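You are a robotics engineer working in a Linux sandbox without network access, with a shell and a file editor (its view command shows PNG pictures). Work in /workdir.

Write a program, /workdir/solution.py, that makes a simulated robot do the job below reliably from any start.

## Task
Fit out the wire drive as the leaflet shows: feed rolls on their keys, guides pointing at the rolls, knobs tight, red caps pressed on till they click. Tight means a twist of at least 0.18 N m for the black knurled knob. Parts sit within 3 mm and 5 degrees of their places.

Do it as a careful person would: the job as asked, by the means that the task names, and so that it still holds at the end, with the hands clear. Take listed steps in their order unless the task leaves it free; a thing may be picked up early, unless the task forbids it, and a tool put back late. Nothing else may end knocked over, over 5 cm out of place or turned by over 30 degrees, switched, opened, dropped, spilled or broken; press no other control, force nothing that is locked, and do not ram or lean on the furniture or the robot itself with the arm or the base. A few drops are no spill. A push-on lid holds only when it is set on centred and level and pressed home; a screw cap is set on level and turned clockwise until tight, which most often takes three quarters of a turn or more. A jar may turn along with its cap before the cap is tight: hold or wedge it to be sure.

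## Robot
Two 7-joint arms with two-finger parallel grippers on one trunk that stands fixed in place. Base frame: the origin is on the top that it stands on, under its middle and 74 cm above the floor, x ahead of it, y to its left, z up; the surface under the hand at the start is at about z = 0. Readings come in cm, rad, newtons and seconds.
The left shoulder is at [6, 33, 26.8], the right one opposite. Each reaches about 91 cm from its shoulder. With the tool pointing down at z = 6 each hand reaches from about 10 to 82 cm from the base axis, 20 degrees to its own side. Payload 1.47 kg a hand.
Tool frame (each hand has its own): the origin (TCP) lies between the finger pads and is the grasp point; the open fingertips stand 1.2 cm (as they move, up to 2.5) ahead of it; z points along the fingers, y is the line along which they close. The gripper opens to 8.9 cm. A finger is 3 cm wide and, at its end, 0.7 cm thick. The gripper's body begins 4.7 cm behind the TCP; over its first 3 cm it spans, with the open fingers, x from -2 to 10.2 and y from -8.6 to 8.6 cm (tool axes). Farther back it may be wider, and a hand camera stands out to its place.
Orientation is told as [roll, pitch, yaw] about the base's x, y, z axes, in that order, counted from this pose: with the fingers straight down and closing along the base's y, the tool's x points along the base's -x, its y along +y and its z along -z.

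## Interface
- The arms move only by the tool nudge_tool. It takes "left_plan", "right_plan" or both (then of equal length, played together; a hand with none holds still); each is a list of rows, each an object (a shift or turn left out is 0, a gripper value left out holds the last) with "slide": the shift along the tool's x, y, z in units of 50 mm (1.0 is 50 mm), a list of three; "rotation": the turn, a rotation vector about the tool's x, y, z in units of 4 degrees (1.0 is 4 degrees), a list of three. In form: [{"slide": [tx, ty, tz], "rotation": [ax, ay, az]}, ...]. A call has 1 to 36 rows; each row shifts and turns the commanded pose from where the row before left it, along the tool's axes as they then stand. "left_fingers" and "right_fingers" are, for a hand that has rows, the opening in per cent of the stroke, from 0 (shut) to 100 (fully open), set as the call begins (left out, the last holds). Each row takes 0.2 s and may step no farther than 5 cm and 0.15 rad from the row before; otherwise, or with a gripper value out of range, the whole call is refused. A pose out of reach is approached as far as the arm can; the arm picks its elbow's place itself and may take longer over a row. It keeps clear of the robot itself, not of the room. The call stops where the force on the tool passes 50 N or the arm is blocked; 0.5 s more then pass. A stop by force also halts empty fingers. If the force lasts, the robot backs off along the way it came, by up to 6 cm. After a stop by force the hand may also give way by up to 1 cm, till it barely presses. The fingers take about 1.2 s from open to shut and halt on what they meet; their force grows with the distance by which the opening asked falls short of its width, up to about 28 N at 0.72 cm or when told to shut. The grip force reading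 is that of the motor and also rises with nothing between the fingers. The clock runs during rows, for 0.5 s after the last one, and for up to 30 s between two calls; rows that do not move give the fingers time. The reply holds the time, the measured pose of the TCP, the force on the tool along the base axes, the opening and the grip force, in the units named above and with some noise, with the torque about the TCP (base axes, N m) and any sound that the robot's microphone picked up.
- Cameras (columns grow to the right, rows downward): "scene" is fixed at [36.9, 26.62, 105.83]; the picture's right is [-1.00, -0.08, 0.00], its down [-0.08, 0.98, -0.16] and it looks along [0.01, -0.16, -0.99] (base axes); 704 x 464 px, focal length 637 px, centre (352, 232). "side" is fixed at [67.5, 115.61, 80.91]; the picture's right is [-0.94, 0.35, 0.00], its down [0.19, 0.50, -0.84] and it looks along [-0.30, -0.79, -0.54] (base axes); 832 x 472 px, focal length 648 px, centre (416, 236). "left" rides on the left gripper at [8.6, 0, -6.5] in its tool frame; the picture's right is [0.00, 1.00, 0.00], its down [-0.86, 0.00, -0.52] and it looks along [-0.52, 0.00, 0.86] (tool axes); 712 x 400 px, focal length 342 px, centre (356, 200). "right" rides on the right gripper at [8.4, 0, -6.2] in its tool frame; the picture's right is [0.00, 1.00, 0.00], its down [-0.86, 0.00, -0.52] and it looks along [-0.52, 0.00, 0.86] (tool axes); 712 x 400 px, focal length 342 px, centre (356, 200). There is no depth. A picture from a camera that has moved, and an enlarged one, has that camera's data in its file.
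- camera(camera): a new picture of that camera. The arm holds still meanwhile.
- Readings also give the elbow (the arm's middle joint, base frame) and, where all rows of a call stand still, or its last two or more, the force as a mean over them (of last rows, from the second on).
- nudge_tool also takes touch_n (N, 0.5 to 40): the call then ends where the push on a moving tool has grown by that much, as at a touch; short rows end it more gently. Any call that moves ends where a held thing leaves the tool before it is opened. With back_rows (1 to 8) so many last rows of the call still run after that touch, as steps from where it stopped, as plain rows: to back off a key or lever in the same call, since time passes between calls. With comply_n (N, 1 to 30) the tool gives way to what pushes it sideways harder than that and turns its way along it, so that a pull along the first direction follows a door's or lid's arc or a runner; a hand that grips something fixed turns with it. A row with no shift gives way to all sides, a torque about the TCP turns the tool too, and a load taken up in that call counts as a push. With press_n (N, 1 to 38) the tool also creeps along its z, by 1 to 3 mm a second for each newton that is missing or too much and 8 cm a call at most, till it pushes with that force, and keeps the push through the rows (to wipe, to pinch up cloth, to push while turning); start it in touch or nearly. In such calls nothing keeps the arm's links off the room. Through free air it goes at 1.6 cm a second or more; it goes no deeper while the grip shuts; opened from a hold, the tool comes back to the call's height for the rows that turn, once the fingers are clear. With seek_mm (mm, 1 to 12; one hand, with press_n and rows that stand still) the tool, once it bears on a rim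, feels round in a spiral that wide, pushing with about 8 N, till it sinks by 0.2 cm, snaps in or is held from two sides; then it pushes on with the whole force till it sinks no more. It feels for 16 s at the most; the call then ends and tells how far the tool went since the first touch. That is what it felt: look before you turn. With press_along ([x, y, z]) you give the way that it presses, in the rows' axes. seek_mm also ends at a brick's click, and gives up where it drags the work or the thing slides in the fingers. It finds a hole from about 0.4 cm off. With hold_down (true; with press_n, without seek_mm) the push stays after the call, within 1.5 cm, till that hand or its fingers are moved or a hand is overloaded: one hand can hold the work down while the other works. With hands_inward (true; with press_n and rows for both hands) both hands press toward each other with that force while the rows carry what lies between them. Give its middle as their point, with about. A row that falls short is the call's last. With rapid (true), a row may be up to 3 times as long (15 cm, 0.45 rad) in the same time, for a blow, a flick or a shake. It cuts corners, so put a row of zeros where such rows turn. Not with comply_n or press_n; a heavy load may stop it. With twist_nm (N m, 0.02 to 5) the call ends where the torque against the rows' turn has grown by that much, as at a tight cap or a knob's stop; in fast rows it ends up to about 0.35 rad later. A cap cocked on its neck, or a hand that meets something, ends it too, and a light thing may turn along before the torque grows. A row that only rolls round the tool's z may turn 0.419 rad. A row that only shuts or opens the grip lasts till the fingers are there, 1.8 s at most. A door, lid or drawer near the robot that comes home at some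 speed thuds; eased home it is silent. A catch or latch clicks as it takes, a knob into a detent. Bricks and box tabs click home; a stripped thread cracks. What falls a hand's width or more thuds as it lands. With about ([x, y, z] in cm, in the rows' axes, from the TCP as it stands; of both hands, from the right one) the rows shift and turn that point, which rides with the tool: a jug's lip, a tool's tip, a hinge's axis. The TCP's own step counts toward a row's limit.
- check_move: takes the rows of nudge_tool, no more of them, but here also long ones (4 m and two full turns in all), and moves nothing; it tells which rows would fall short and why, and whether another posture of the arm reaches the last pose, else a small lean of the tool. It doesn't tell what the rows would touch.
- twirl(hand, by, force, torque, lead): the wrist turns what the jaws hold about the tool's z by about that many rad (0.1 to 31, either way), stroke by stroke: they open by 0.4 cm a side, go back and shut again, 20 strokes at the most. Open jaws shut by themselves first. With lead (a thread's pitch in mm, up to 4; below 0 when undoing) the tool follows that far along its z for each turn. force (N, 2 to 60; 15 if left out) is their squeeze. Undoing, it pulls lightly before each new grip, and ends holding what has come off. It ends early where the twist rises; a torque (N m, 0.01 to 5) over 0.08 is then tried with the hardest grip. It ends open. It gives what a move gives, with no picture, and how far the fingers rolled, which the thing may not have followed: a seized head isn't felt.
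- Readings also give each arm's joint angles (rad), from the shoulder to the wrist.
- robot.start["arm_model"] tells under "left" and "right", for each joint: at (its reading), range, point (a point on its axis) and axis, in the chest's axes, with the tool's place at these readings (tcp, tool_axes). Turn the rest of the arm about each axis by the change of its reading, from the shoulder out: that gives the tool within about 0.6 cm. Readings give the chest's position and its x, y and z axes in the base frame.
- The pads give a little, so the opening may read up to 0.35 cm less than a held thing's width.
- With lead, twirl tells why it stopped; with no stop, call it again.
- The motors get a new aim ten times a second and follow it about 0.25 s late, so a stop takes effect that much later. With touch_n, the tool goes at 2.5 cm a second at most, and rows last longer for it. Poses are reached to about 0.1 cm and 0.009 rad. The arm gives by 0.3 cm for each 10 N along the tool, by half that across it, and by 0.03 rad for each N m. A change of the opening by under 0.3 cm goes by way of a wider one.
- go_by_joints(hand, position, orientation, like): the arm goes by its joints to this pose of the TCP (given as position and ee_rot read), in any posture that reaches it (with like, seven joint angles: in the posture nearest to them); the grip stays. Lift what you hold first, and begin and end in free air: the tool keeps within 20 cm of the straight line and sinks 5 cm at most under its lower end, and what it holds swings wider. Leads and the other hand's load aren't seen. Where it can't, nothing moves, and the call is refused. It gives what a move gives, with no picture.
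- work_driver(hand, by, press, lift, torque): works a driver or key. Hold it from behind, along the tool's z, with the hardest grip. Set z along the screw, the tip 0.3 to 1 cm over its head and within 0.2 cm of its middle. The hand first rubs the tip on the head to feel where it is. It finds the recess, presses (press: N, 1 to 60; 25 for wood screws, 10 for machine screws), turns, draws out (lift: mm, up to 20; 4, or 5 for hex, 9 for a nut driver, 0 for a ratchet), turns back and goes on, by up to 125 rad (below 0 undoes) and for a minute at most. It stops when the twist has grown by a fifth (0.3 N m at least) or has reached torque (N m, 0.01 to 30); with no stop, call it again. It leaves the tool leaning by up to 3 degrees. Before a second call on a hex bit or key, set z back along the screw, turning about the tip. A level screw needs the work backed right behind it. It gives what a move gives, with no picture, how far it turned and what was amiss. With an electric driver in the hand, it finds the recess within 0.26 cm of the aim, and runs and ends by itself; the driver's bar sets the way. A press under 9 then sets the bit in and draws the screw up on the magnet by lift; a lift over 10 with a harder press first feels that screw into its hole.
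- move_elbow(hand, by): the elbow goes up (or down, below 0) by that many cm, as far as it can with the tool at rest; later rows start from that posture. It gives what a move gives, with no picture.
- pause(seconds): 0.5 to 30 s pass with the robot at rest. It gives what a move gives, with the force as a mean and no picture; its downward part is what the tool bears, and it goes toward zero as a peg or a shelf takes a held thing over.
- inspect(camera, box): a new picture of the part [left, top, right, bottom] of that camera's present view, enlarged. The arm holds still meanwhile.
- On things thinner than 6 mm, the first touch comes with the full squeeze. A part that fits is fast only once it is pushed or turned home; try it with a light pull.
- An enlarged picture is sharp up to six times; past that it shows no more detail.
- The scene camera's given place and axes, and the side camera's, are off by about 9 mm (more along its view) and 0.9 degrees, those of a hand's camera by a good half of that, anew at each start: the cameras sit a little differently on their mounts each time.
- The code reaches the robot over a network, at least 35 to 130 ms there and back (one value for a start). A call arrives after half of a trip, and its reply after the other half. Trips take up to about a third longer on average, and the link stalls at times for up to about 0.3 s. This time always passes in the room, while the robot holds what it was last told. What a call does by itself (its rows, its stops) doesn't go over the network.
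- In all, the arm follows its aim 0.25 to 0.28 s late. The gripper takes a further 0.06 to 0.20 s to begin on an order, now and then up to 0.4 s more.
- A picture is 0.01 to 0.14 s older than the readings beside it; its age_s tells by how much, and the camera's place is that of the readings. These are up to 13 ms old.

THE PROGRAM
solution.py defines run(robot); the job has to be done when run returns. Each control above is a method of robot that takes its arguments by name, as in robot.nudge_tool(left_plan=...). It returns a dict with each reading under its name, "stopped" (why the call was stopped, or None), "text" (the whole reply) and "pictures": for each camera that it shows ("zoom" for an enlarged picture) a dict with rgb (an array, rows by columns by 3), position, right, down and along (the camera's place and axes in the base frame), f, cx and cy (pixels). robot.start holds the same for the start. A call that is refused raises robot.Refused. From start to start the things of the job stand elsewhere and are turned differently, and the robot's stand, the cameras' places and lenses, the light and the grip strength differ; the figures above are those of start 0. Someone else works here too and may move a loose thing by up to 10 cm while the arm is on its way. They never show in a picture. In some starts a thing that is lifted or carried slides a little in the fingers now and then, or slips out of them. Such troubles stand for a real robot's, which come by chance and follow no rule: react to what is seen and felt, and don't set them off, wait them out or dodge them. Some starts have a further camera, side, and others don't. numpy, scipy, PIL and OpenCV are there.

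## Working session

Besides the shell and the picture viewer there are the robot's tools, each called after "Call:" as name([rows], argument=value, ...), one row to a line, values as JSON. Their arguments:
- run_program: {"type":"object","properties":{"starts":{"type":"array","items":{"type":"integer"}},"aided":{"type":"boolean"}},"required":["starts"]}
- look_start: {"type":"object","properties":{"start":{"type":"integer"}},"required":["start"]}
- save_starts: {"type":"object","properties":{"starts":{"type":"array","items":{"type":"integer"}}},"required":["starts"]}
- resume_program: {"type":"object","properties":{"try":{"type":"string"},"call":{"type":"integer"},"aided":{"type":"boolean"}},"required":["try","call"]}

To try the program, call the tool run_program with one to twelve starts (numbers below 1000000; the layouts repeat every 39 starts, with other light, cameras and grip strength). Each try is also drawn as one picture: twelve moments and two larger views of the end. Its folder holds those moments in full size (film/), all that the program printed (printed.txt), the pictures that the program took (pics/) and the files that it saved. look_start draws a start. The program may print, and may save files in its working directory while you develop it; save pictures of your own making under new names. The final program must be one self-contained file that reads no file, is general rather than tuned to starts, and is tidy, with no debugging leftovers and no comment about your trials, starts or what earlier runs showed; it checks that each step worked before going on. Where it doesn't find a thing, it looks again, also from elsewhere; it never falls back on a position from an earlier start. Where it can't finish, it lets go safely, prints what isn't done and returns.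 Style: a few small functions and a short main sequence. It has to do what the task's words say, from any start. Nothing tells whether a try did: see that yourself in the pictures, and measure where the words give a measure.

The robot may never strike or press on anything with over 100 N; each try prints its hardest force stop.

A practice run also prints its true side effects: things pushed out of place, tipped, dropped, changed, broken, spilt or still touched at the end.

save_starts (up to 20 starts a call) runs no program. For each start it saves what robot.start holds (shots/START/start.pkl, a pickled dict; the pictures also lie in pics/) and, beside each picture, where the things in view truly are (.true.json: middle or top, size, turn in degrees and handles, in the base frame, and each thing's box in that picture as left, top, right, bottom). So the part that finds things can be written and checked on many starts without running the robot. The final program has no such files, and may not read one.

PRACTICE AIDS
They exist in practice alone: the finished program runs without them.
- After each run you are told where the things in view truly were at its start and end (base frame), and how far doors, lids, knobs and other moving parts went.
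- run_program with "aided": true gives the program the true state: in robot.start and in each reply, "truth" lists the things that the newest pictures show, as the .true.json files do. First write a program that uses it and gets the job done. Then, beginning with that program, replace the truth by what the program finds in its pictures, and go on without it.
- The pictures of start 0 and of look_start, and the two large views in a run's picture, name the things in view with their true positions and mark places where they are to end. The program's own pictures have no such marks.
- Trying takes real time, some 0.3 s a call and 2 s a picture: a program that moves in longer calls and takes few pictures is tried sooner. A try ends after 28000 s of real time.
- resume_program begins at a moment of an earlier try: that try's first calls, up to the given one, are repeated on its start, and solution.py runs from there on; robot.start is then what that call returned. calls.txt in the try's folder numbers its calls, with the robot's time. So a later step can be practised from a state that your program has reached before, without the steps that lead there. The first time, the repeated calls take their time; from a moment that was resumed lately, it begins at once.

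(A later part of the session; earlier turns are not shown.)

Call:
run_program(starts=[1105,1106,1108,1109,1071,1072,1073,1074,1075,1076,1077,1078])

```text
start 1105: the program ran to its end; ended at 1161 s after 480 calls; force stops 0; side effects: none; picture: runs/046_start1105/film.png
truly, at the start (base frame, cm): silver feed roll middle [9.9, -21.5, 0.6], turned -163.0 degrees; black pressure roll middle [38.9, -20.6, 0.6], turned -80.0 degrees; silver feed roll middle [6.8, -8.0, 0.6], turned 7.0 degrees; black pressure roll middle [36.1, -2.9, 0.6], turned -91.0 degrees; yellow bridge middle [27.2, 2.3, 0.5], turned -36.0 degrees; green inlet guide middle [37.3, -32.5, 1.8], turned 141.0 degrees; white double guide middle [34.7, -57.8, 1.8], turned -7.0 degrees; brass outlet guide middle [46.6, -51.1, 1.8], turned 148.0 degrees; black knurled knob middle [29.8, -42.6, 1.3], turned -44.0 degrees; red axle cap middle [22.2, -40.7, 0.8], turned 142.0 degrees; black knurled knob middle [12.1, -41.2, 1.3], turned -100.0 degrees; red axle cap middle [25.9, -59.9, 0.8], turned -132.0 degrees; leaflet middle [56.5, -25.4, 13.3], turned -100.0 degrees
truly, at the end (base frame, cm): silver feed roll middle [24.6, -28.4, 8.7], turned -120.0 degrees; black pressure roll middle [28.4, -28.4, 8.7], turned -164.0 degrees; silver feed roll middle [24.6, -21.6, 8.7], turned 179.0 degrees; black pressure roll middle [28.4, -21.6, 8.7], turned -121.0 degrees; yellow bridge middle [28.4, -25.0, 9.8], turned 90.0 degrees; green inlet guide middle [26.5, -17.6, 8.6], turned -90.0 degrees; white double guide middle [26.5, -25.0, 8.6], turned 90.0 degrees; brass outlet guide middle [26.5, -31.8, 8.6], turned 90.0 degrees; black knurled knob middle [24.6, -21.6,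 10.6], turned 174.0 degrees; red axle cap middle [28.4, -28.4, 11.1], turned -173.0 degrees; black knurled knob middle [24.6, -28.4, 10.6], turned -149.0 degrees; red axle cap middle [28.4, -21.6, 11.1], turned -13.0 degrees
The drive is fitted out.

start 1106: the program ran to its end; ended at 1091 s after 515 calls; force stops 0; side effects: none; picture: runs/046_start1106/film.png
truly, at the start (base frame, cm): silver feed roll middle [20.0, -16.8, 0.6], turned -99.0 degrees; black pressure roll middle [15.7, 0.3, 0.6], turned -161.0 degrees; silver feed roll middle [9.7, -11.0, 0.6], turned 123.0 degrees; black pressure roll middle [4.6, 15.0, 0.6], turned 77.0 degrees; yellow bridge middle [28.9, 9.3, 0.5], turned 103.0 degrees; green inlet guide middle [40.5, -3.9, 1.8], turned -43.0 degrees; white double guide middle [45.4, -10.3, 1.8], turned 134.0 degrees; brass outlet guide middle [52.9, -26.9, 1.8], turned 3.0 degrees; black knurled knob middle [21.6, -32.2, 1.3], turned -137.0 degrees; red axle cap middle [26.5, -23.8, 0.8], turned -170.0 degrees; black knurled knob middle [28.8, -36.5, 1.3], turned 122.0 degrees; red axle cap middle [46.0, -25.7, 0.8], turned -123.0 degrees; leaflet middle [53.2, 7.1, 13.3], turned -48.0 degrees
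truly, at the end (base frame, cm): silver feed roll middle [22.1, -8.5, 8.7], turned -136.0 degrees; black pressure roll middle [24.7, -5.8, 8.7], turned 120.0 degrees; silver feed roll middle [26.8, -13.3, 8.7], turned -74.0 degrees; black pressure roll middle [29.5, -10.6, 8.7], turned -90.0 degrees; yellow bridge middle [27.2, -8.2, 9.8], turned 135.0 degrees; green inlet guide middle [20.6, -4.3, 8.6], turned -44.0 degrees; white double guide middle [25.8, -9.5, 8.6], turned 135.0 degrees; brass outlet guide middle [30.6, -14.4, 8.6], turned 136.0 degrees; black knurled knob middle [22.1, -8.5, 10.6], turned 86.0 degrees; red axle cap middle [29.6, -10.6, 11.1], turned 132.0 degrees; black knurled knob middle [26.9, -13.3, 10.6], turned 24.0 degrees; red axle cap middle [24.7, -5.8, 11.1], turned -3.0 degrees
Trying again: the left arm did not arrive (stopped (left hand): the held thing left the tool; the commanded pose is now the measured one).
Trying again: the right arm did not arrive (stopped (right hand): the held thing left the tool; the commanded pose is now the measured one).
The drive is fitted out.

start 1108: the program ran to its end; ended at 1011 s after 466 calls; force stops 0; side effects: none; picture: runs/046_start1108/film.png
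truly, at the start (base frame, cm): silver feed roll middle [17.4, -8.7, 0.6], turned -128.0 degrees; black pressure roll middle [20.0, -15.6, 0.6], turned -38.0 degrees; silver feed roll middle [7.7, -4.1, 0.6], turned 12.0 degrees; black pressure roll middle [23.2, -4.0, 0.6], turned -34.0 degrees; yellow bridge middle [23.5, -31.0, 0.5], turned -26.0 degrees; green inlet guide middle [48.2, -17.4, 1.8], turned 94.0 degrees; white double guide middle [51.3, -38.4, 1.8], turned 23.0 degrees; brass outlet guide middle [64.7, -40.0, 1.8], turned 20.0 degrees; black knurled knob middle [35.1, -43.1, 1.3], turned -56.0 degrees; red axle cap middle [51.1, -26.4, 0.8], turned -69.0 degrees; black knurled knob middle [43.3, -51.0, 1.3], turned -69.0 degrees; red axle cap middle [59.6, -30.2, 0.8], turned -22.0 degrees; leaflet middle [52.7, -1.8, 13.3], turned -44.0 degrees
truly, at the end (base frame, cm): silver feed roll middle [29.1, -22.7, 8.7], turned -136.0 degrees; black pressure roll middle [36.6, -24.8, 8.7], turned -103.0 degrees; silver feed roll middle [33.9, -27.5, 8.7], turned -74.0 degrees; black pressure roll middle [31.8, -19.9, 8.7], turned -99.0 degrees; yellow bridge middle [34.2, -22.4, 9.8], turned 135.0 degrees; green inlet guide middle [27.6, -18.5, 8.6], turned -45.0 degrees; white double guide middle [32.9, -23.7, 8.6], turned -45.0 degrees; brass outlet guide middle [37.7, -28.5, 8.6], turned 135.0 degrees; black knurled knob middle [33.9, -27.4, 10.6], turned -78.0 degrees; red axle cap middle [31.8, -20.0, 11.2], turned -53.0 degrees; black knurled knob middle [29.1, -22.6, 10.6], turned -69.0 degrees; red axle cap middle [36.6, -24.8, 11.1], turned -114.0 degrees
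Trying again: the fingers did not get the pressure roll.
Trying again: the right arm did not arrive (stopped (right hand): the held thing left the tool; the commanded pose is now the measured one).
Trying again: the cap is not where it was seen.
The drive is fitted out.

start 1109: the program ran to its end; ended at 1006 s after 456 calls; force stops 0; side effects: none; picture: runs/046_start1109/film.png
truly, at the start (base frame, cm): silver feed roll middle [10.7, -23.1, 0.6], turned 9.0 degrees; black pressure roll middle [26.4, -4.9, 0.6], turned 8.0 degrees; silver feed roll middle [1.2, -16.3, 0.6], turned -67.0 degrees; black pressure roll middle [18.4, -14.5, 0.6], turned -80.0 degrees; yellow bridge middle [25.7, -33.4, 0.5], turned -112.0 degrees; green inlet guide middle [50.4, -26.0, 1.8], turned -66.0 degrees; white double guide middle [52.0, -32.9, 2.0], turned 45.0 degrees; brass outlet guide middle [63.8, -34.2, 1.8], turned 50.0 degrees; black knurled knob middle [40.4, -39.5, 1.3], turned -34.0 degrees; red axle cap middle [32.3, -36.3, 0.8], turned 143.0 degrees; black knurled knob middle [42.4, -51.4, 1.3], turned 92.0 degrees; red axle cap middle [50.5, -40.5, 0.8], turned -106.0 degrees; leaflet middle [43.7, 2.6, 13.3], turned -37.0 degrees
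truly, at the end (base frame, cm): silver feed roll middle [34.0, -27.4, 8.7], turned -75.0 degrees; black pressure roll middle [36.6, -24.8, 8.7], turned 8.0 degrees; silver feed roll middle [29.1, -22.6, 8.7], turned -137.0 degrees; black pressure roll middle [31.8, -19.9, 8.7], turned -125.0 degrees; yellow bridge middle [34.2, -22.4, 9.8], turned -45.0 degrees; green inlet guide middle [27.6, -18.5, 8.6], turned -45.0 degrees; white double guide middle [32.9, -23.7, 8.6], turned 135.0 degrees; brass outlet guide middle [37.7, -28.5, 8.6], turned 135.0 degrees; black knurled knob middle [29.1, -22.6, 10.6], turned -38.0 degrees; red axle cap middle [36.6, -24.8, 11.1], turned 159.0 degrees; black knurled knob middle [33.9, -27.4, 10.6], turned 84.0 degrees; red axle cap middle [31.8, -19.9, 11.1], turned -76.0 degrees
The drive is fitted out.

start 1071: the program ran to its end; ended at 946 s after 428 calls; force stops 0; side effects: none; picture: runs/046_start1071/film.png
truly, at the start (base frame, cm): silver feed roll middle [18.8, 40.1, 0.6], turned -161.0 degrees; black pressure roll middle [42.5, 21.2, 0.6], turned -77.0 degrees; silver feed roll middle [42.1, 44.2, 0.6], turned -123.0 degrees; black pressure roll middle [54.8, 35.5, 0.6], turned 38.0 degrees; yellow bridge middle [15.9, 30.5, 0.5], turned -119.0 degrees; green inlet guide middle [27.8, 10.2, 1.8], turned 48.0 degrees; white double guide middle [31.5, -4.4, 1.8], turned 100.0 degrees; brass outlet guide middle [21.6, 1.1, 2.0], turned -45.0 degrees; black knurled knob middle [17.7, 23.8, 1.3], turned -179.0 degrees; red axle cap middle [32.3, 6.3, 0.8], turned -145.0 degrees; black knurled knob middle [8.4, 13.5, 1.3], turned 16.0 degrees; red axle cap middle [23.1, 13.8, 0.8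], turned 9.0 degrees; leaflet middle [57.6, 10.4, 13.3], turned -129.0 degrees
truly, at the end (base frame, cm): silver feed roll middle [29.1, 22.6, 8.7], turned -165.0 degrees; black pressure roll middle [31.8, 19.9, 8.7], turned -112.0 degrees; silver feed roll middle [33.9, 27.4, 8.7], turned 135.0 degrees; black pressure roll middle [36.6, 24.8, 8.7], turned 23.0 degrees; yellow bridge middle [34.2, 22.4, 9.8], turned -135.0 degrees; green inlet guide middle [38.1, 28.9, 8.6], turned -134.0 degrees; white double guide middle [32.9, 23.7, 8.6], turned -135.0 degrees; brass outlet guide middle [28.1, 18.9, 8.6], turned 45.0 degrees; black knurled knob middle [33.9, 27.4, 10.6], turned 9.0 degrees; red axle cap middle [36.6, 24.8, 11.1], turned -25.0 degrees; black knurled knob middle [29.1, 22.6, 10.6], turned 169.0 degrees; red axle cap middle [31.8, 20.0, 11.2], turned 99.0 degrees
The drive is fitted out.

start 1072: the program ran to its end; ended at 1062 s after 453 calls; force stops 0; side effects: none; picture: runs/046_start1072/film.png
truly, at the start (base frame, cm): silver feed roll middle [18.1, -30.6, 0.6], turned 4.0 degrees; black pressure roll middle [28.1, -6.9, 0.6], turned -82.0 degrees; silver feed roll middle [12.0, -9.7, 0.6], turned -21.0 degrees; black pressure roll middle [15.4, 2.5, 0.6], turned 176.0 degrees; yellow bridge middle [-1.9, -15.8, 0.5], turned 62.0 degrees; green inlet guide middle [47.1, -36.4, 1.8], turned 172.0 degrees; white double guide middle [52.0, -32.9, 2.0], turned 45.0 degrees; brass outlet guide middle [53.4, -46.7, 1.8], turned 15.0 degrees; black knurled knob middle [23.1, -24.5, 1.3], turned 111.0 degrees; red axle cap middle [43.7, -24.0, 0.8], turned -53.0 degrees; black knurled knob middle [23.5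, -49.7, 1.3], turned -44.0 degrees; red axle cap middle [58.8, -37.6, 0.8], turned -46.0 degrees; leaflet middle [46.9, 3.4, 13.3], turned -49.0 degrees
truly, at the end (base frame, cm): silver feed roll middle [33.9, -27.5, 8.7], turned -72.0 degrees; black pressure roll middle [36.6, -24.8, 8.7], turned -107.0 degrees; silver feed roll middle [29.1, -22.6, 8.7], turned -137.0 degrees; black pressure roll middle [31.8, -20.0, 8.7], turned 89.0 degrees; yellow bridge middle [34.2, -22.3, 9.8], turned 135.0 degrees; green inlet guide middle [27.6, -18.5, 8.6], turned -45.0 degrees; white double guide middle [32.9, -23.7, 8.6], turned 135.0 degrees; brass outlet guide middle [37.6, -28.5, 8.6], turned 135.0 degrees; black knurled knob middle [33.9, -27.4, 10.6], turned 165.0 degrees; red axle cap middle [36.6, -24.8, 11.1], turned -98.0 degrees; black knurled knob middle [29.1, -22.6, 10.6], turned -49.0 degrees; red axle cap middle [31.8, -19.9, 11.1], turned 30.0 degrees
The drive is fitted out.

start 1073: the program ran to its end; ended at 1001 s after 433 calls; force stops 0; side effects: none; picture: runs/046_start1073/film.png
truly, at the start (base frame, cm): silver feed roll middle [27.4, -25.0, 0.6], turned 111.0 degrees; black pressure roll middle [28.2, -2.2, 0.6], turned 112.0 degrees; silver feed roll middle [16.5, -23.0, 0.6], turned -19.0 degrees; black pressure roll middle [20.5, 3.4, 0.6], turned -41.0 degrees; yellow bridge middle [7.5, -10.8, 0.5], turned -68.0 degrees; green inlet guide middle [45.4, -14.1, 1.8], turned -120.0 degrees; white double guide middle [52.0, -25.8, 2.0], turned 45.0 degrees; brass outlet guide middle [62.4, -30.6, 1.8], turned -61.0 degrees; black knurled knob middle [31.7, -32.9, 1.3], turned 140.0 degrees; red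 axle cap middle [50.5, -17.4, 0.8], turned -149.0 degrees; black knurled knob middle [41.0, -42.2, 1.3], turned 83.0 degrees; red axle cap middle [42.8, -35.3, 0.8], turned -81.0 degrees; leaflet middle [56.2, 1.5, 13.3], turned -48.0 degrees
truly, at the end (base frame, cm): silver feed roll middle [29.1, -15.5, 8.7], turned -135.0 degrees; black pressure roll middle [31.8, -12.9, 8.7], turned 88.0 degrees; silver feed roll middle [33.9, -20.4, 8.7], turned -75.0 degrees; black pressure roll middle [36.6, -17.7, 8.7], turned -86.0 degrees; yellow bridge middle [34.2, -15.3, 9.8], turned -45.0 degrees; green inlet guide middle [27.6, -11.4, 8.6], turned -45.0 degrees; white double guide middle [32.9, -16.6, 8.6], turned 135.0 degrees; brass outlet guide middle [37.6, -21.4, 8.6], turned 135.0 degrees; black knurled knob middle [33.9, -20.4, 10.6], turned -92.0 degrees; red axle cap middle [36.6, -17.7, 11.1], turned -135.0 degrees; black knurled knob middle [29.1, -15.6, 10.6], turned 77.0 degrees; red axle cap middle [31.8, -12.9, 11.1], turned -7.0 degrees
Trying again: the right arm did not arrive (stopped (right hand): the held thing left the tool; the commanded pose is now the measured one).
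The drive is fitted out.

start 1074: the program ran to its end; ended at 980 s after 433 calls; force stops 0; side effects: none; picture: runs/046_start1074/film.png
truly, at the start (base frame, cm): silver feed roll middle [32.6, -2.0, 0.6], turned 161.0 degrees; black pressure roll middle [44.1, -19.4, 0.6], turned -126.0 degrees; silver feed roll middle [16.7, -1.9, 0.6], turned 35.0 degrees; black pressure roll middle [29.0, -9.9, 0.6], turned -17.0 degrees; yellow bridge middle [42.0, -4.4, 0.5], turned -53.0 degrees; green inlet guide middle [42.2, -40.1, 1.8], turned 162.0 degrees; white double guide middle [42.7, -52.6, 1.8], turned 58.0 degrees; brass outlet guide middle [35.7, -49.1, 1.8], turned -15.0 degrees; black knurled knob middle [24.0, -27.9, 1.3], turned -10.0 degrees; red axle cap middle [21.3, -32.4, 0.8], turned -23.0 degrees; black knurled knob middle [15.3, -49.8, 1.3], turned 78.0 degrees; red axle cap middle [26.4, -44.7, 0.8], turned -20.0 degrees; leaflet middle [63.7, -33.0, 13.3], turned -94.0 degrees
truly, at the end (base frame, cm): silver feed roll middle [29.6, -28.4, 8.7], turned -121.0 degrees; black pressure roll middle [33.4, -21.6, 8.7], turned -20.0 degrees; silver feed roll middle [29.6, -21.6, 8.7], turned 179.0 degrees; black pressure roll middle [33.4, -28.4, 8.7], turned 59.0 degrees; yellow bridge middle [33.4, -25.0, 9.8], turned -90.0 degrees; green inlet guide middle [31.5, -17.6, 8.6], turned -90.0 degrees; white double guide middle [31.5, -25.0, 8.6], turned 90.0 degrees; brass outlet guide middle [31.5, -31.8, 8.6], turned 90.0 degrees; black knurled knob middle [29.6, -28.4, 10.6], turned -165.0 degrees; red axle cap middle [33.4, -28.4, 11.1], turned -128.0 degrees; black knurled knob middle [29.6, -21.6, 10.6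], turned -44.0 degrees; red axle cap middle [33.4, -21.6, 11.2], turned 25.0 degrees
The drive is fitted out.

start 1075: the program ran to its end; ended at 1094 s after 469 calls; force stops 0; side effects: none; picture: runs/046_start1075/film.png
truly, at the start (base frame, cm): silver feed roll middle [15.9, -19.7, 0.6], turned 132.0 degrees; black pressure roll middle [38.5, -4.3, 0.6], turned -130.0 degrees; silver feed roll middle [8.8, 2.0, 0.6], turned 123.0 degrees; black pressure roll middle [26.5, -1.1, 0.6], turned -110.0 degrees; yellow bridge middle [29.1, 15.7, 0.5], turned -36.0 degrees; green inlet guide middle [35.9, -25.2, 1.8], turned 128.0 degrees; white double guide middle [29.8, -36.6, 1.8], turned 18.0 degrees; brass outlet guide middle [44.4, -36.5, 1.8], turned 97.0 degrees; black knurled knob middle [9.7, -19.7, 1.3], turned -94.0 degrees; red axle cap middle [36.1, -31.3, 0.8], turned -27.0 degrees; black knurled knob middle [23.8, -37.1, 1.3], turned -171.0 degrees; red axle cap middle [27.2, -42.5, 0.8], turned 26.0 degrees; leaflet middle [58.5, -27.9, 13.3], turned -92.0 degrees
truly, at the end (base frame, cm): silver feed roll middle [24.6, -16.6, 8.7], turned -180.0 degrees; black pressure roll middle [28.4, -23.4, 8.7], turned -145.0 degrees; silver feed roll middle [24.6, -23.4, 8.7], turned -118.0 degrees; black pressure roll middle [28.4, -16.6, 8.7], turned 175.0 degrees; yellow bridge middle [28.4, -20.0, 9.8], turned -90.0 degrees; green inlet guide middle [26.5, -12.6, 8.6], turned -90.0 degrees; white double guide middle [26.5, -20.0, 8.6], turned 90.0 degrees; brass outlet guide middle [26.5, -26.8, 8.6], turned 90.0 degrees; black knurled knob middle [24.6, -23.4, 10.6], turned 64.0 degrees; red axle cap middle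 [28.4, -16.6, 11.1], turned -12.0 degrees; black knurled knob middle [24.6, -16.6, 10.6], turned 75.0 degrees; red axle cap middle [28.4, -23.4, 11.1], turned 72.0 degrees
The drive is fitted out.

start 1076: the program ran to its end; ended at 1127 s after 499 calls; force stops 0; side effects: none; picture: runs/046_start1076/film.png
truly, at the start (base frame, cm): silver feed roll middle [13.9, -24.0, 0.6], turned -153.0 degrees; black pressure roll middle [27.8, -7.0, 0.6], turned -15.0 degrees; silver feed roll middle [16.1, -16.2, 0.6], turned -87.0 degrees; black pressure roll middle [14.6, -2.7, 0.6], turned -79.0 degrees; yellow bridge middle [28.3, -35.4, 0.5], turned -154.0 degrees; green inlet guide middle [40.2, -36.2, 1.8], turned -43.0 degrees; white double guide middle [47.4, -27.8, 1.8], turned 167.0 degrees; brass outlet guide middle [56.3, -48.8, 1.8], turned 73.0 degrees; black knurled knob middle [22.2, -44.4, 1.3], turned -176.0 degrees; red axle cap middle [36.4, -38.7, 0.8], turned -171.0 degrees; black knurled knob middle [35.4, -50.3, 1.3], turned 145.0 degrees; red axle cap middle [43.2, -47.0, 0.8], turned 148.0 degrees; leaflet middle [41.6, 0.8, 13.3], turned -48.0 degrees
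truly, at the end (base frame, cm): silver feed roll middle [33.9, -27.5, 8.7], turned -75.0 degrees; black pressure roll middle [31.8, -20.0, 8.7], turned -45.0 degrees; silver feed roll middle [29.1, -22.7, 8.7], turned -135.0 degrees; black pressure roll middle [36.6, -24.8, 8.7], turned -60.0 degrees; yellow bridge middle [34.2, -22.4, 9.8], turned -45.0 degrees; green inlet guide middle [27.6, -18.5, 8.6], turned -45.0 degrees; white double guide middle [32.8, -23.7, 8.6], turned 135.0 degrees; brass outlet guide middle [37.7, -28.5, 8.6], turned 135.0 degrees; black knurled knob middle [33.9, -27.4, 10.6], turned -62.0 degrees; red axle cap middle [36.6, -24.8, 11.1], turned -172.0 degrees; black knurled knob middle [29.1, -22.6, 10.6], turned 169.0 degrees; red axle cap middle [31.8, -19.9, 11.1], turned -166.0 degrees
Trying again: the left hand did not arrive (stopped in row 1 (left hand): the held thing left the tool; the commanded pose is now the measured one).
Trying again: the left arm did not arrive (stopped (left hand): the held thing left the tool; the commanded pose is now the measured one).
The drive is fitted out.

start 1077: the program ran to its end; ended at 949 s after 433 calls; force stops 0; side effects: none; picture: runs/046_start1077/film.png
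truly, at the start (base frame, cm): silver feed roll middle [17.2, -21.9, 0.6], turned -97.0 degrees; black pressure roll middle [15.5, -12.2, 0.6], turned -44.0 degrees; silver feed roll middle [5.9, -18.5, 0.6], turned 175.0 degrees; black pressure roll middle [19.6, -3.3, 0.6], turned -6.0 degrees; yellow bridge middle [30.7, -3.9, 0.5], turned 52.0 degrees; green inlet guide middle [48.8, -27.1, 1.8], turned 60.0 degrees; white double guide middle [56.8, -25.3, 1.8], turned -119.0 degrees; brass outlet guide middle [60.9, -33.3, 1.8], turned -108.0 degrees; black knurled knob middle [49.6, -45.7, 1.3], turned -106.0 degrees; red axle cap middle [38.4, -37.2, 0.8], turned -115.0 degrees; black knurled knob middle [25.5, -45.2, 1.3], turned -136.0 degrees; red axle cap middle [38.6, -48.1, 0.8], turned -80.0 degrees; leaflet middle [55.6, -2.8, 13.3], turned -43.0 degrees
truly, at the end (base frame, cm): silver feed roll middle [29.1, -22.6, 8.7], turned -136.0 degrees; black pressure roll middle [36.6, -24.7, 8.7], turned -58.0 degrees; silver feed roll middle [34.0, -27.5, 8.7], turned -75.0 degrees; black pressure roll middle [31.8, -20.0, 8.7], turned -65.0 degrees; yellow bridge middle [34.2, -22.4, 9.8], turned 135.0 degrees; green inlet guide middle [27.6, -18.5, 8.6], turned -45.0 degrees; white double guide middle [32.9, -23.7, 8.6], turned -44.0 degrees; brass outlet guide middle [37.7, -28.5, 8.6], turned 135.0 degrees; black knurled knob middle [29.1, -22.6, 10.6], turned -142.0 degrees; red axle cap middle [36.6, -24.8, 11.1], turned 21.0 degrees; black knurled knob middle [33.9, -27.4, 10.6], turned -11.0 degrees; red axle cap middle [31.8, -19.9, 11.1], turned -95.0 degrees
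Trying again: the cap is not where it was seen.
The drive is fitted out.

start 1078: the program ran to its end; ended at 1213 s after 529 calls; force stops 0; side effects: none; picture: runs/046_start1078/film.png
truly, at the start (base frame, cm): silver feed roll middle [17.9, -18.0, 0.6], turned -18.0 degrees; black pressure roll middle [38.9, -13.0, 0.6], turned -116.0 degrees; silver feed roll middle [30.9, 6.3, 0.6], turned 66.0 degrees; black pressure roll middle [26.2, -6.6, 0.6], turned -61.0 degrees; yellow bridge middle [10.2, -16.5, 0.5], turned 95.0 degrees; green inlet guide middle [36.0, -32.2, 1.8], turned -107.0 degrees; white double guide middle [39.0, -48.2, 1.8], turned 7.0 degrees; brass outlet guide middle [34.5, -44.0, 2.0], turned 0.0 degrees; black knurled knob middle [15.7, -32.0, 1.3], turned 143.0 degrees; red axle cap middle [40.7, -23.4, 0.8], turned -51.0 degrees; black knurled knob middle [16.8, -49.6, 1.3], turned 42.0 degrees; red axle cap middle [28.3, -33.9, 0.8], turned -71.0 degrees; leaflet middle [55.9, -33.5, 13.3], turned -84.0 degrees
truly, at the end (base frame, cm): silver feed roll middle [24.6, -23.4, 8.7], turned -119.0 degrees; black pressure roll middle [28.4, -23.4, 8.7], turned 169.0 degrees; silver feed roll middle [24.6, -16.6, 8.7], turned 180.0 degrees; black pressure roll middle [28.4, -16.6, 8.7], turned -165.0 degrees; yellow bridge middle [28.4, -20.0, 9.8], turned 90.0 degrees; green inlet guide middle [26.5, -12.6, 8.6], turned -90.0 degrees; white double guide middle [26.5, -20.0, 8.6], turned 90.0 degrees; brass outlet guide middle [26.5, -26.8, 8.6], turned 90.0 degrees; black knurled knob middle [24.6, -23.4, 10.6], turned -25.0 degrees; red axle cap middle [28.4, -23.4, 11.1], turned 39.0 degrees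; black knurled knob middle [24.6, -16.6, 10.6], turned -24.0 degrees; red axle cap middle [28.4, -16.6, 11.1], turned -52.0 degrees
Trying again: the fingers did not get the cap.
The drive is fitted out.
```

Call:
run_program(starts=[1079,1080,1081,1082,1083,1123,1085,1086,1088,1091,1094,1101])

```text
start 1079: the program ran to its end; ended at 958 s after 435 calls; force stops 0; side effects: none; picture: runs/047_start1079/film.png
truly, at the start (base frame, cm): silver feed roll middle [31.3, 34.1, 0.6], turned -75.0 degrees; black pressure roll middle [47.9, 24.2, 0.6], turned 176.0 degrees; silver feed roll middle [38.2, 49.5, 0.6], turned 164.0 degrees; black pressure roll middle [51.8, 33.9, 0.6], turned -48.0 degrees; yellow bridge middle [55.5, 41.2, 0.5], turned 133.0 degrees; green inlet guide middle [33.4, 4.5, 1.8], turned 58.0 degrees; white double guide middle [27.5, 11.3, 1.8], turned 179.0 degrees; brass outlet guide middle [21.0, -7.0, 1.8], turned -179.0 degrees; black knurled knob middle [19.0, 27.6, 1.3], turned 62.0 degrees; red axle cap middle [17.3, 19.2, 0.8], turned -136.0 degrees; black knurled knob middle [10.4, 5.6, 1.3], turned -2.0 degrees; red axle cap middle [17.4, 0.7, 0.8], turned -115.0 degrees; leaflet middle [59.8, 7.5, 13.3], turned -133.0 degrees
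truly, at the end (base frame, cm): silver feed roll middle [29.1, 22.7, 8.7], turned -165.0 degrees; black pressure roll middle [36.6, 24.8, 8.7], turned 131.0 degrees; silver feed roll middle [33.9, 27.4, 8.7], turned 134.0 degrees; black pressure roll middle [31.8, 19.9, 8.7], turned 11.0 degrees; yellow bridge middle [34.2, 22.4, 9.8], turned 45.0 degrees; green inlet guide middle [38.1, 28.9, 8.6], turned -135.0 degrees; white double guide middle [32.9, 23.7, 8.6], turned -135.0 degrees; brass outlet guide middle [28.0, 18.9, 8.6], turned 45.0 degrees; black knurled knob middle [29.1, 22.6, 10.6], turned 101.0 degrees; red axle cap middle [31.8, 20.0, 11.1], turned -77.0 degrees; black knurled knob middle [33.9, 27.4, 10.6], turned 36.0 degrees; red axle cap middle [36.6, 24.8, 11.1], turned -40.0 degrees
The drive is fitted out.

start 1080: the program ran to its end; ended at 1061 s after 490 calls; force stops 0; side effects: none; picture: runs/047_start1080/film.png
truly, at the start (base frame, cm): silver feed roll middle [28.6, -25.6, 0.6], turned -76.0 degrees; black pressure roll middle [28.0, -0.3, 0.6], turned -135.0 degrees; silver feed roll middle [2.4, -11.9, 0.6], turned -100.0 degrees; black pressure roll middle [12.9, -2.7, 0.6], turned 174.0 degrees; yellow bridge middle [40.3, 1.6, 0.5], turned 130.0 degrees; green inlet guide middle [47.9, -7.0, 1.8], turned -2.0 degrees; white double guide middle [52.2, -17.2, 1.8], turned 58.0 degrees; brass outlet guide middle [58.6, -32.8, 1.8], turned 26.0 degrees; black knurled knob middle [32.8, -37.4, 1.3], turned -146.0 degrees; red axle cap middle [42.0, -29.1, 0.8], turned 76.0 degrees; black knurled knob middle [27.4, -43.2, 1.3], turned 15.0 degrees; red axle cap middle [49.8, -35.2, 0.8], turned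 -64.0 degrees; leaflet middle [57.0, 6.2, 13.3], turned -42.0 degrees
truly, at the end (base frame, cm): silver feed roll middle [29.1, -15.6, 8.7], turned -136.0 degrees; black pressure roll middle [31.8, -12.9, 8.7], turned -120.0 degrees; silver feed roll middle [33.9, -20.3, 8.7], turned -74.0 degrees; black pressure roll middle [36.6, -17.7, 8.7], turned 119.0 degrees; yellow bridge middle [34.2, -15.3, 9.8], turned 135.0 degrees; green inlet guide middle [27.6, -11.4, 8.6], turned -45.0 degrees; white double guide middle [32.9, -16.7, 8.6], turned -45.0 degrees; brass outlet guide middle [37.7, -21.5, 8.6], turned 136.0 degrees; black knurled knob middle [29.1, -15.6, 10.6], turned 178.0 degrees; red axle cap middle [36.6, -17.7, 11.2], turned 121.0 degrees; black knurled knob middle [33.9, -20.4, 10.6], turned -76.0 degrees; red axle cap middle [31.8, -12.9, 11.1], turned 26.0 degrees
Trying again: the fingers did not get the feed roll.
Trying again: the right arm did not arrive (stopped (right hand): the held thing left the tool; the commanded pose is now the measured one).
The drive is fitted out.

start 1081: the program ran to its end; ended at 1034 s after 461 calls; force stops 0; side effects: none; picture: runs/047_start1081/film.png
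truly, at the start (base frame, cm): silver feed roll middle [23.6, -13.7, 0.6], turned 179.0 degrees; black pressure roll middle [44.0, -19.1, 0.6], turned -85.0 degrees; silver feed roll middle [24.1, 6.5, 0.6], turned 90.0 degrees; black pressure roll middle [30.0, -0.4, 0.6], turned -108.0 degrees; yellow bridge middle [41.7, -7.0, 0.5], turned -36.0 degrees; green inlet guide middle [33.8, -39.3, 0.7], turned -136.0 degrees; white double guide middle [42.0, -58.5, 1.8], turned 127.0 degrees; brass outlet guide middle [43.7, -44.4, 1.8], turned -16.0 degrees; black knurled knob middle [23.5, -40.4, 1.3], turned 112.0 degrees; red axle cap middle [29.4, -43.8, 0.8], turned 127.0 degrees; black knurled knob middle [21.0, -46.6, 1.3], turned -90.0 degrees; red axle cap middle [30.3, -49.8, 0.8], turned 138.0 degrees
truly, at the end (base frame, cm): silver feed roll middle [29.6, -21.6, 8.7], turned 180.0 degrees; black pressure roll middle [33.4, -21.6, 8.7], turned -131.0 degrees; silver feed roll middle [29.6, -28.4, 8.7], turned -121.0 degrees; black pressure roll middle [33.4, -28.4, 8.7], turned -109.0 degrees; yellow bridge middle [33.4, -25.0, 9.8], turned -90.0 degrees; green inlet guide middle [31.5, -17.6, 8.6], turned -91.0 degrees; white double guide middle [31.5, -25.0, 8.6], turned 90.0 degrees; brass outlet guide middle [31.5, -31.8, 8.6], turned 90.0 degrees; black knurled knob middle [29.6, -28.4, 10.6], turned -105.0 degrees; red axle cap middle [33.4, -21.6, 11.2], turned 156.0 degrees; black knurled knob middle [29.6, -21.6, 10.6], turned 124.0 degrees; red axle cap middle [33.4, -28.4, 11.1], turned -163.0 degrees
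The drive is fitted out.

start 1082: the program ran to its end; ended at 979 s after 446 calls; force stops 0; side effects: none; picture: runs/047_start1082/film.png
truly, at the start (base frame, cm): silver feed roll middle [28.1, -5.9, 0.6], turned 0.0 degrees; black pressure roll middle [34.7, -10.0, 0.6], turned -92.0 degrees; silver feed roll middle [8.8, -14.9, 0.6], turned -153.0 degrees; black pressure roll middle [19.9, -13.1, 0.6], turned -100.0 degrees; yellow bridge middle [35.7, 1.9, 0.5], turned 17.0 degrees; green inlet guide middle [43.9, -45.3, 0.7], turned 52.0 degrees; white double guide middle [31.2, -52.4, 1.8], turned 81.0 degrees; brass outlet guide middle [42.2, -60.9, 1.8], turned -42.0 degrees; black knurled knob middle [21.3, -27.7, 1.3], turned 108.0 degrees; red axle cap middle [20.7, -35.6, 0.8], turned -27.0 degrees; black knurled knob middle [20.9, -43.7, 1.3], turned 163.0 degrees; red axle cap middle [43.3, -53.2, 0.8], turned 24.0 degrees; leaflet middle [57.8, -33.7, 13.3], turned -89.0 degrees
truly, at the end (base frame, cm): silver feed roll middle [29.6, -21.6, 8.7], turned 179.0 degrees; black pressure roll middle [33.4, -21.6, 8.7], turned -167.0 degrees; silver feed roll middle [29.6, -28.4, 8.7], turned -119.0 degrees; black pressure roll middle [33.4, -28.4, 8.7], turned -85.0 degrees; yellow bridge middle [33.4, -25.0, 9.8], turned -90.0 degrees; green inlet guide middle [31.5, -17.6, 8.6], turned -89.0 degrees; white double guide middle [31.5, -25.0, 8.6], turned 90.0 degrees; brass outlet guide middle [31.5, -31.8, 8.6], turned 90.0 degrees; black knurled knob middle [29.6, -28.4, 10.6], turned -149.0 degrees; red axle cap middle [33.4, -28.4, 11.1], turned -28.0 degrees; black knurled knob middle [29.6, -21.6, 10.6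], turned 11.0 degrees; red axle cap middle [33.4, -21.6, 11.1], turned 129.0 degrees
The drive is fitted out.

start 1083: the program ran to its end; ended at 1039 s after 461 calls; force stops 0; side effects: none; picture: runs/047_start1083/film.png
truly, at the start (base frame, cm): silver feed roll middle [38.8, 42.2, 0.6], turned -91.0 degrees; black pressure roll middle [50.0, 19.7, 0.6], turned 1.0 degrees; silver feed roll middle [51.2, 45.2, 0.6], turned -66.0 degrees; black pressure roll middle [48.9, 30.8, 0.6], turned -114.0 degrees; yellow bridge middle [22.1, 32.7, 0.5], turned 5.0 degrees; green inlet guide middle [46.8, 9.3, 1.8], turned 131.0 degrees; white double guide middle [25.7, 4.2, 1.8], turned -51.0 degrees; brass outlet guide middle [18.0, -7.5, 0.7], turned 86.0 degrees; black knurled knob middle [21.6, 17.1, 1.3], turned 122.0 degrees; red axle cap middle [34.8, 0.3, 0.8], turned -8.0 degrees; black knurled knob middle [16.4, 9.5, 1.3], turned -157.0 degrees; red axle cap middle [14.4, -2.2, 0.8], turned -99.0 degrees; leaflet middle [59.2, -3.5, 13.3], turned -140.0 degrees
truly, at the end (base frame, cm): silver feed roll middle [29.1, 15.6, 8.7], turned -165.0 degrees; black pressure roll middle [36.6, 17.7, 8.7], turned 1.0 degrees; silver feed roll middle [33.9, 20.4, 8.7], turned 134.0 degrees; black pressure roll middle [31.8, 12.9, 8.7], turned -149.0 degrees; yellow bridge middle [34.2, 15.3, 9.8], turned 45.0 degrees; green inlet guide middle [38.1, 21.9, 8.6], turned -135.0 degrees; white double guide middle [32.8, 16.6, 8.6], turned 45.0 degrees; brass outlet guide middle [28.1, 11.9, 8.6], turned 45.0 degrees; black knurled knob middle [29.1, 15.6, 10.6], turned -10.0 degrees; red axle cap middle [36.6, 17.7, 11.2], turned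 -53.0 degrees; black knurled knob middle [33.9, 20.4, 10.6], turned 142.0 degrees; red axle cap middle [31.8, 12.9, 11.1], turned -114.0 degrees
Trying again: the left arm did not arrive (stopped (left hand): the held thing left the tool; the commanded pose is now the measured one).
Trying again: the left arm did not arrive (stopped (left hand): the held thing left the tool; the commanded pose is now the measured one).
The drive is fitted out.

start 1123: the program ran to its end; ended at 1120 s after 531 calls; force stops 0; side effects: none; picture: runs/047_start1123/film.png
truly, at the start (base frame, cm): silver feed roll middle [12.5, -9.9, 0.6], turned -127.0 degrees; black pressure roll middle [25.9, 1.1, 0.6], turned 101.0 degrees; silver feed roll middle [-5.9, 6.0, 0.6], turned 99.0 degrees; black pressure roll middle [16.2, 6.8, 0.6], turned 36.0 degrees; yellow bridge middle [8.4, 11.8, 0.5], turned 0.0 degrees; green inlet guide middle [42.4, -15.6, 2.0], turned 45.0 degrees; white double guide middle [44.9, -18.7, 2.0], turned 45.0 degrees; brass outlet guide middle [49.6, -18.9, 1.8], turned -161.0 degrees; black knurled knob middle [23.2, -38.0, 1.3], turned 63.0 degrees; red axle cap middle [30.0, -29.7, 0.8], turned 120.0 degrees; black knurled knob middle [29.4, -22.6, 1.3], turned 88.0 degrees; red axle cap middle [37.2, -28.7, 0.8], turned -11.0 degrees; leaflet middle [47.1, 10.9, 13.3], turned -60.0 degrees
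truly, at the end (base frame, cm): silver feed roll middle [22.0, -8.5, 8.7], turned -136.0 degrees; black pressure roll middle [29.6, -10.6, 8.7], turned 67.0 degrees; silver feed roll middle [26.9, -13.3, 8.7], turned -77.0 degrees; black pressure roll middle [24.7, -5.8, 8.7], turned 81.0 degrees; yellow bridge middle [27.1, -8.2, 9.8], turned -45.0 degrees; green inlet guide middle [20.6, -4.4, 8.6], turned -45.0 degrees; white double guide middle [25.8, -9.6, 8.6], turned -45.0 degrees; brass outlet guide middle [30.6, -14.3, 8.6], turned 135.0 degrees; black knurled knob middle [26.9, -13.3, 10.6], turned -109.0 degrees; red axle cap middle [29.6, -10.6, 11.1], turned 151.0 degrees; black knurled knob middle [22.1, -8.5, 10.6], turned -5.0 degrees; red axle cap middle [24.7, -5.8, 11.1], turned 78.0 degrees
Trying again: there is no clear way for the right arm.
Trying again: the feed roll is not where it was seen.
The drive is fitted out.

start 1085: the program ran to its end; ended at 1018 s after 476 calls; force stops 0; side effects: none; picture: runs/047_start1085/film.png
truly, at the start (base frame, cm): silver feed roll middle [21.2, 37.5, 0.6], turned 130.0 degrees; black pressure roll middle [52.1, 32.6, 0.6], turned -120.0 degrees; silver feed roll middle [44.0, 48.6, 0.6], turned -51.0 degrees; black pressure roll middle [46.7, 39.9, 0.6], turned -157.0 degrees; yellow bridge middle [54.6, 48.1, 0.5], turned -39.0 degrees; green inlet guide middle [28.2, -2.8, 1.8], turned -132.0 degrees; white double guide middle [14.8, -0.1, 1.8], turned -47.0 degrees; brass outlet guide middle [21.6, 1.1, 2.0], turned -45.0 degrees; black knurled knob middle [30.7, 33.0, 1.3], turned -96.0 degrees; red axle cap middle [21.5, 15.6, 0.8], turned -71.0 degrees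; black knurled knob middle [3.5, 18.4, 1.3], turned 78.0 degrees; red axle cap middle [17.1, 17.7, 0.8], turned 23.0 degrees; leaflet middle [57.9, 5.0, 13.3], turned -142.0 degrees
truly, at the end (base frame, cm): silver feed roll middle [29.1, 22.6, 8.7], turned -165.0 degrees; black pressure roll middle [36.6, 24.7, 8.7], turned -90.0 degrees; silver feed roll middle [34.0, 27.5, 8.7], turned 135.0 degrees; black pressure roll middle [31.8, 20.0, 8.7], turned -156.0 degrees; yellow bridge middle [34.2, 22.4, 9.8], turned 45.0 degrees; green inlet guide middle [38.1, 28.9, 8.6], turned -135.0 degrees; white double guide middle [32.9, 23.7, 8.6], turned 45.0 degrees; brass outlet guide middle [28.1, 18.9, 8.6], turned 45.0 degrees; black knurled knob middle [33.9, 27.4, 10.6], turned -148.0 degrees; red axle cap middle [31.8, 20.0, 11.1], turned -146.0 degrees; black knurled knob middle [29.1, 22.6, 10.6], turned -46.0 degrees; red axle cap middle [36.6, 24.8, 11.1], turned -112.0 degrees
Trying again: the fingers did not get the knob.
Trying again: the right arm did not arrive (stopped (right hand): the arm was blocked; the commanded pose is now the measured one).
The drive is fitted out.

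start 1086: the program ran to its end; ended at 1058 s after 452 calls; force stops 0; side effects: none; picture: runs/047_start1086/film.png
truly, at the start (base frame, cm): silver feed roll middle [21.0, -9.4, 0.6], turned -135.0 degrees; black pressure roll middle [35.4, -5.8, 0.6], turned -135.0 degrees; silver feed roll middle [25.2, 5.4, 0.6], turned 92.0 degrees; black pressure roll middle [25.9, -1.9, 0.6], turned 177.0 degrees; yellow bridge middle [37.2, 4.2, 0.5], turned -101.0 degrees; green inlet guide middle [40.9, -37.4, 0.7], turned 123.0 degrees; white double guide middle [38.5, -45.0, 2.0], turned 0.0 degrees; brass outlet guide middle [39.5, -49.0, 2.0], turned 0.0 degrees; black knurled knob middle [23.6, -33.5, 1.3], turned -87.0 degrees; red axle cap middle [27.0, -41.3, 0.8], turned -169.0 degrees; black knurled knob middle [8.3, -43.9, 1.3], turned -97.0 degrees; red axle cap middle [32.7, -41.5, 0.8], turned 133.0 degrees; leaflet middle [54.7, -20.3, 13.3], turned -89.0 degrees
truly, at the end (base frame, cm): silver feed roll middle [29.6, -21.6, 8.7], turned 179.0 degrees; black pressure roll middle [33.4, -28.4, 8.7], turned -135.0 degrees; silver feed roll middle [29.6, -28.4, 8.7], turned -121.0 degrees; black pressure roll middle [33.4, -21.6, 8.7], turned -165.0 degrees; yellow bridge middle [33.4, -25.0, 9.8], turned 90.0 degrees; green inlet guide middle [31.5, -17.6, 8.6], turned -90.0 degrees; white double guide middle [31.5, -25.0, 8.6], turned -90.0 degrees; brass outlet guide middle [31.5, -31.8, 8.6], turned 90.0 degrees; black knurled knob middle [29.6, -28.4, 10.6], turned -103.0 degrees; red axle cap middle [33.4, -28.4, 11.1], turned -137.0 degrees; black knurled knob middle [29.6, -21.6, 10.6], turned -101.0 degrees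; red axle cap middle [33.4, -21.6, 11.1], turned -167.0 degrees
The drive is fitted out.

start 1088: the program ran to its end; ended at 997 s after 439 calls; force stops 0; side effects: none; picture: runs/047_start1088/film.png
truly, at the start (base frame, cm): silver feed roll middle [19.2, -33.4, 0.6], turned 136.0 degrees; black pressure roll middle [25.0, -30.1, 0.6], turned 38.0 degrees; silver feed roll middle [26.4, -8.6, 0.6], turned -50.0 degrees; black pressure roll middle [15.6, -15.4, 0.6], turned -33.0 degrees; yellow bridge middle [17.1, 3.7, 0.5], turned 89.0 degrees; green inlet guide middle [47.4, -21.5, 1.8], turned -19.0 degrees; white double guide middle [63.3, -35.5, 1.8], turned 82.0 degrees; brass outlet guide middle [55.6, -46.0, 1.8], turned 117.0 degrees; black knurled knob middle [26.2, -43.0, 1.3], turned -72.0 degrees; red axle cap middle [30.5, -38.4, 0.8], turned -167.0 degrees; black knurled knob middle [44.0, -39.4, 1.3], turned 64.0 degrees; red axle cap middle [57.8, -31.1, 0.8], turned -91.0 degrees; leaflet middle [44.0, 1.1, 13.3], turned -46.0 degrees
truly, at the end (base frame, cm): silver feed roll middle [33.9, -27.4, 8.7], turned -77.0 degrees; black pressure roll middle [36.6, -24.8, 8.7], turned -153.0 degrees; silver feed roll middle [29.1, -22.7, 8.7], turned -135.0 degrees; black pressure roll middle [31.8, -20.0, 8.7], turned -47.0 degrees; yellow bridge middle [34.2, -22.4, 9.8], turned 135.0 degrees; green inlet guide middle [27.7, -18.5, 8.6], turned -45.0 degrees; white double guide middle [32.9, -23.7, 8.6], turned 135.0 degrees; brass outlet guide middle [37.7, -28.5, 8.6], turned 135.0 degrees; black knurled knob middle [33.9, -27.4, 10.6], turned -124.0 degrees; red axle cap middle [31.8, -19.9, 11.2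], turned -167.0 degrees; black knurled knob middle [29.1, -22.6, 10.6], turned 44.0 degrees; red axle cap middle [36.6, -24.8, 11.1], turned -75.0 degrees
Trying again: the fingers did not get the bridge.
The drive is fitted out.

start 1091: the program ran to its end; ended at 950 s after 422 calls; force stops 0; side effects: none; picture: runs/047_start1091/film.png
truly, at the start (base frame, cm): silver feed roll middle [10.7, -17.7, 0.6], turned -46.0 degrees; black pressure roll middle [43.4, -13.4, 0.6], turned -53.0 degrees; silver feed roll middle [30.7, -0.1, 0.6], turned 21.0 degrees; black pressure roll middle [24.3, -4.9, 0.6], turned -74.0 degrees; yellow bridge middle [17.6, -16.9, 0.5], turned 105.0 degrees; green inlet guide middle [44.3, -34.0, 1.8], turned 103.0 degrees; white double guide middle [38.5, -45.0, 2.0], turned 0.0 degrees; brass outlet guide middle [39.0, -53.5, 1.8], turned 139.0 degrees; black knurled knob middle [19.5, -39.1, 1.3], turned -142.0 degrees; red axle cap middle [27.1, -45.7, 0.8], turned -155.0 degrees; black knurled knob middle [21.3, -49.2, 1.3], turned 173.0 degrees; red axle cap middle [24.3, -56.6, 0.8], turned -116.0 degrees
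truly, at the end (base frame, cm): silver feed roll middle [29.6, -28.4, 8.7], turned -119.0 degrees; black pressure roll middle [33.4, -28.4, 8.7], turned -38.0 degrees; silver feed roll middle [29.6, -21.6, 8.7], turned -180.0 degrees; black pressure roll middle [33.4, -21.6, 8.7], turned -74.0 degrees; yellow bridge middle [33.4, -25.0, 9.8], turned 90.0 degrees; green inlet guide middle [31.5, -17.6, 8.6], turned -90.0 degrees; white double guide middle [31.5, -25.0, 8.6], turned 90.0 degrees; brass outlet guide middle [31.5, -31.8, 8.6], turned 90.0 degrees; black knurled knob middle [29.6, -21.6, 10.6], turned -175.0 degrees; red axle cap middle [33.4, -28.4, 11.1], turned -139.0 degrees; black knurled knob middle [29.6, -28.4, 10.6], turned 51.0 degrees; red axle cap middle [33.4, -21.6, 11.1], turned 3.0 degrees
The drive is fitted out.

start 1094: the program ran to its end; ended at 1127 s after 519 calls; force stops 0; side effects: none; picture: runs/047_start1094/film.png
truly, at the start (base frame, cm): silver feed roll middle [18.8, -38.7, 0.6], turned -60.0 degrees; black pressure roll middle [24.6, -11.7, 0.6], turned -27.0 degrees; silver feed roll middle [18.0, -20.6, 0.6], turned -161.0 degrees; black pressure roll middle [10.4, -11.8, 0.6], turned -111.0 degrees; yellow bridge middle [16.6, -2.2, 0.5], turned 114.0 degrees; green inlet guide middle [44.3, -33.1, 0.7], turned 122.0 degrees; white double guide middle [60.7, -20.5, 1.8], turned -11.0 degrees; brass outlet guide middle [62.3, -28.1, 1.8], turned -109.0 degrees; black knurled knob middle [38.0, -43.8, 1.3], turned -45.0 degrees; red axle cap middle [34.0, -40.4, 0.8], turned -64.0 degrees; black knurled knob middle [49.8, -49.7, 1.3], turned 69.0 degrees; red axle cap middle [43.7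, -37.0, 0.8], turned -132.0 degrees; leaflet middle [46.2, 3.3, 13.3], turned -54.0 degrees
truly, at the end (base frame, cm): silver feed roll middle [33.9, -27.5, 8.7], turned -75.0 degrees; black pressure roll middle [36.6, -24.7, 8.7], turned 76.0 degrees; silver feed roll middle [29.1, -22.6, 8.7], turned -136.0 degrees; black pressure roll middle [31.8, -19.9, 8.7], turned -81.0 degrees; yellow bridge middle [34.2, -22.4, 9.8], turned -45.0 degrees; green inlet guide middle [27.7, -18.4, 8.6], turned -45.0 degrees; white double guide middle [32.8, -23.7, 8.6], turned 135.0 degrees; brass outlet guide middle [37.7, -28.5, 8.6], turned 135.0 degrees; black knurled knob middle [29.1, -22.6, 10.6], turned -37.0 degrees; red axle cap middle [31.8, -19.9, 11.1], turned -109.0 degrees; black knurled knob middle [33.9, -27.4, 10.6], turned 35.0 degrees; red axle cap middle [36.6, -24.8, 11.1], turned -71.0 degrees
Trying again: the fingers did not get the feed roll.
The drive is fitted out.

start 1101: the program ran to its end; ended at 1027 s after 496 calls; force stops 0; side effects: none; picture: runs/047_start1101/film.png
truly, at the start (base frame, cm): silver feed roll middle [17.4, -15.6, 0.6], turned 79.0 degrees; black pressure roll middle [13.2, -0.5, 0.6], turned -120.0 degrees; silver feed roll middle [-1.2, -13.8, 0.6], turned -30.0 degrees; black pressure roll middle [6.6, 10.1, 0.6], turned -173.0 degrees; yellow bridge middle [20.8, 13.2, 0.5], turned 168.0 degrees; green inlet guide middle [39.0, -13.2, 0.7], turned -124.0 degrees; white double guide middle [44.9, -18.7, 2.0], turned 45.0 degrees; brass outlet guide middle [35.0, -28.9, 1.8], turned -79.0 degrees; black knurled knob middle [31.5, -23.5, 1.3], turned 62.0 degrees; red axle cap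 middle [37.2, -10.1, 0.8], turned 153.0 degrees; black knurled knob middle [24.6, -32.7, 1.3], turned 124.0 degrees; red axle cap middle [44.8, -27.7, 0.8], turned -74.0 degrees; leaflet middle [53.4, 5.0, 13.3], turned -59.0 degrees
truly, at the end (base frame, cm): silver feed roll middle [22.0, -8.5, 8.7], turned -136.0 degrees; black pressure roll middle [24.7, -5.8, 8.7], turned 150.0 degrees; silver feed roll middle [26.9, -13.3, 8.7], turned -75.0 degrees; black pressure roll middle [29.6, -10.6, 8.7], turned 143.0 degrees; yellow bridge middle [27.2, -8.2, 9.8], turned 135.0 degrees; green inlet guide middle [20.6, -4.3, 8.6], turned -44.0 degrees; white double guide middle [25.8, -9.5, 8.6], turned -45.0 degrees; brass outlet guide middle [30.6, -14.4, 8.6], turned 135.0 degrees; black knurled knob middle [26.9, -13.3, 10.6], turned 56.0 degrees; red axle cap middle [24.7, -5.8, 11.1], turned 154.0 degrees; black knurled knob middle [22.1, -8.5, 10.6], turned 175.0 degrees; red axle cap middle [29.6, -10.6, 11.1], turned -40.0 degrees
Trying again: the fingers did not get the feed roll.
Trying again: the left arm did not arrive (stopped (left hand): the held thing left the tool; the commanded pose is now the measured one).
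Trying again: the right hand did not arrive (stopped in row 2 (right hand): the held thing left the tool; the commanded pose is now the measured one).
The drive is fitted out.
```

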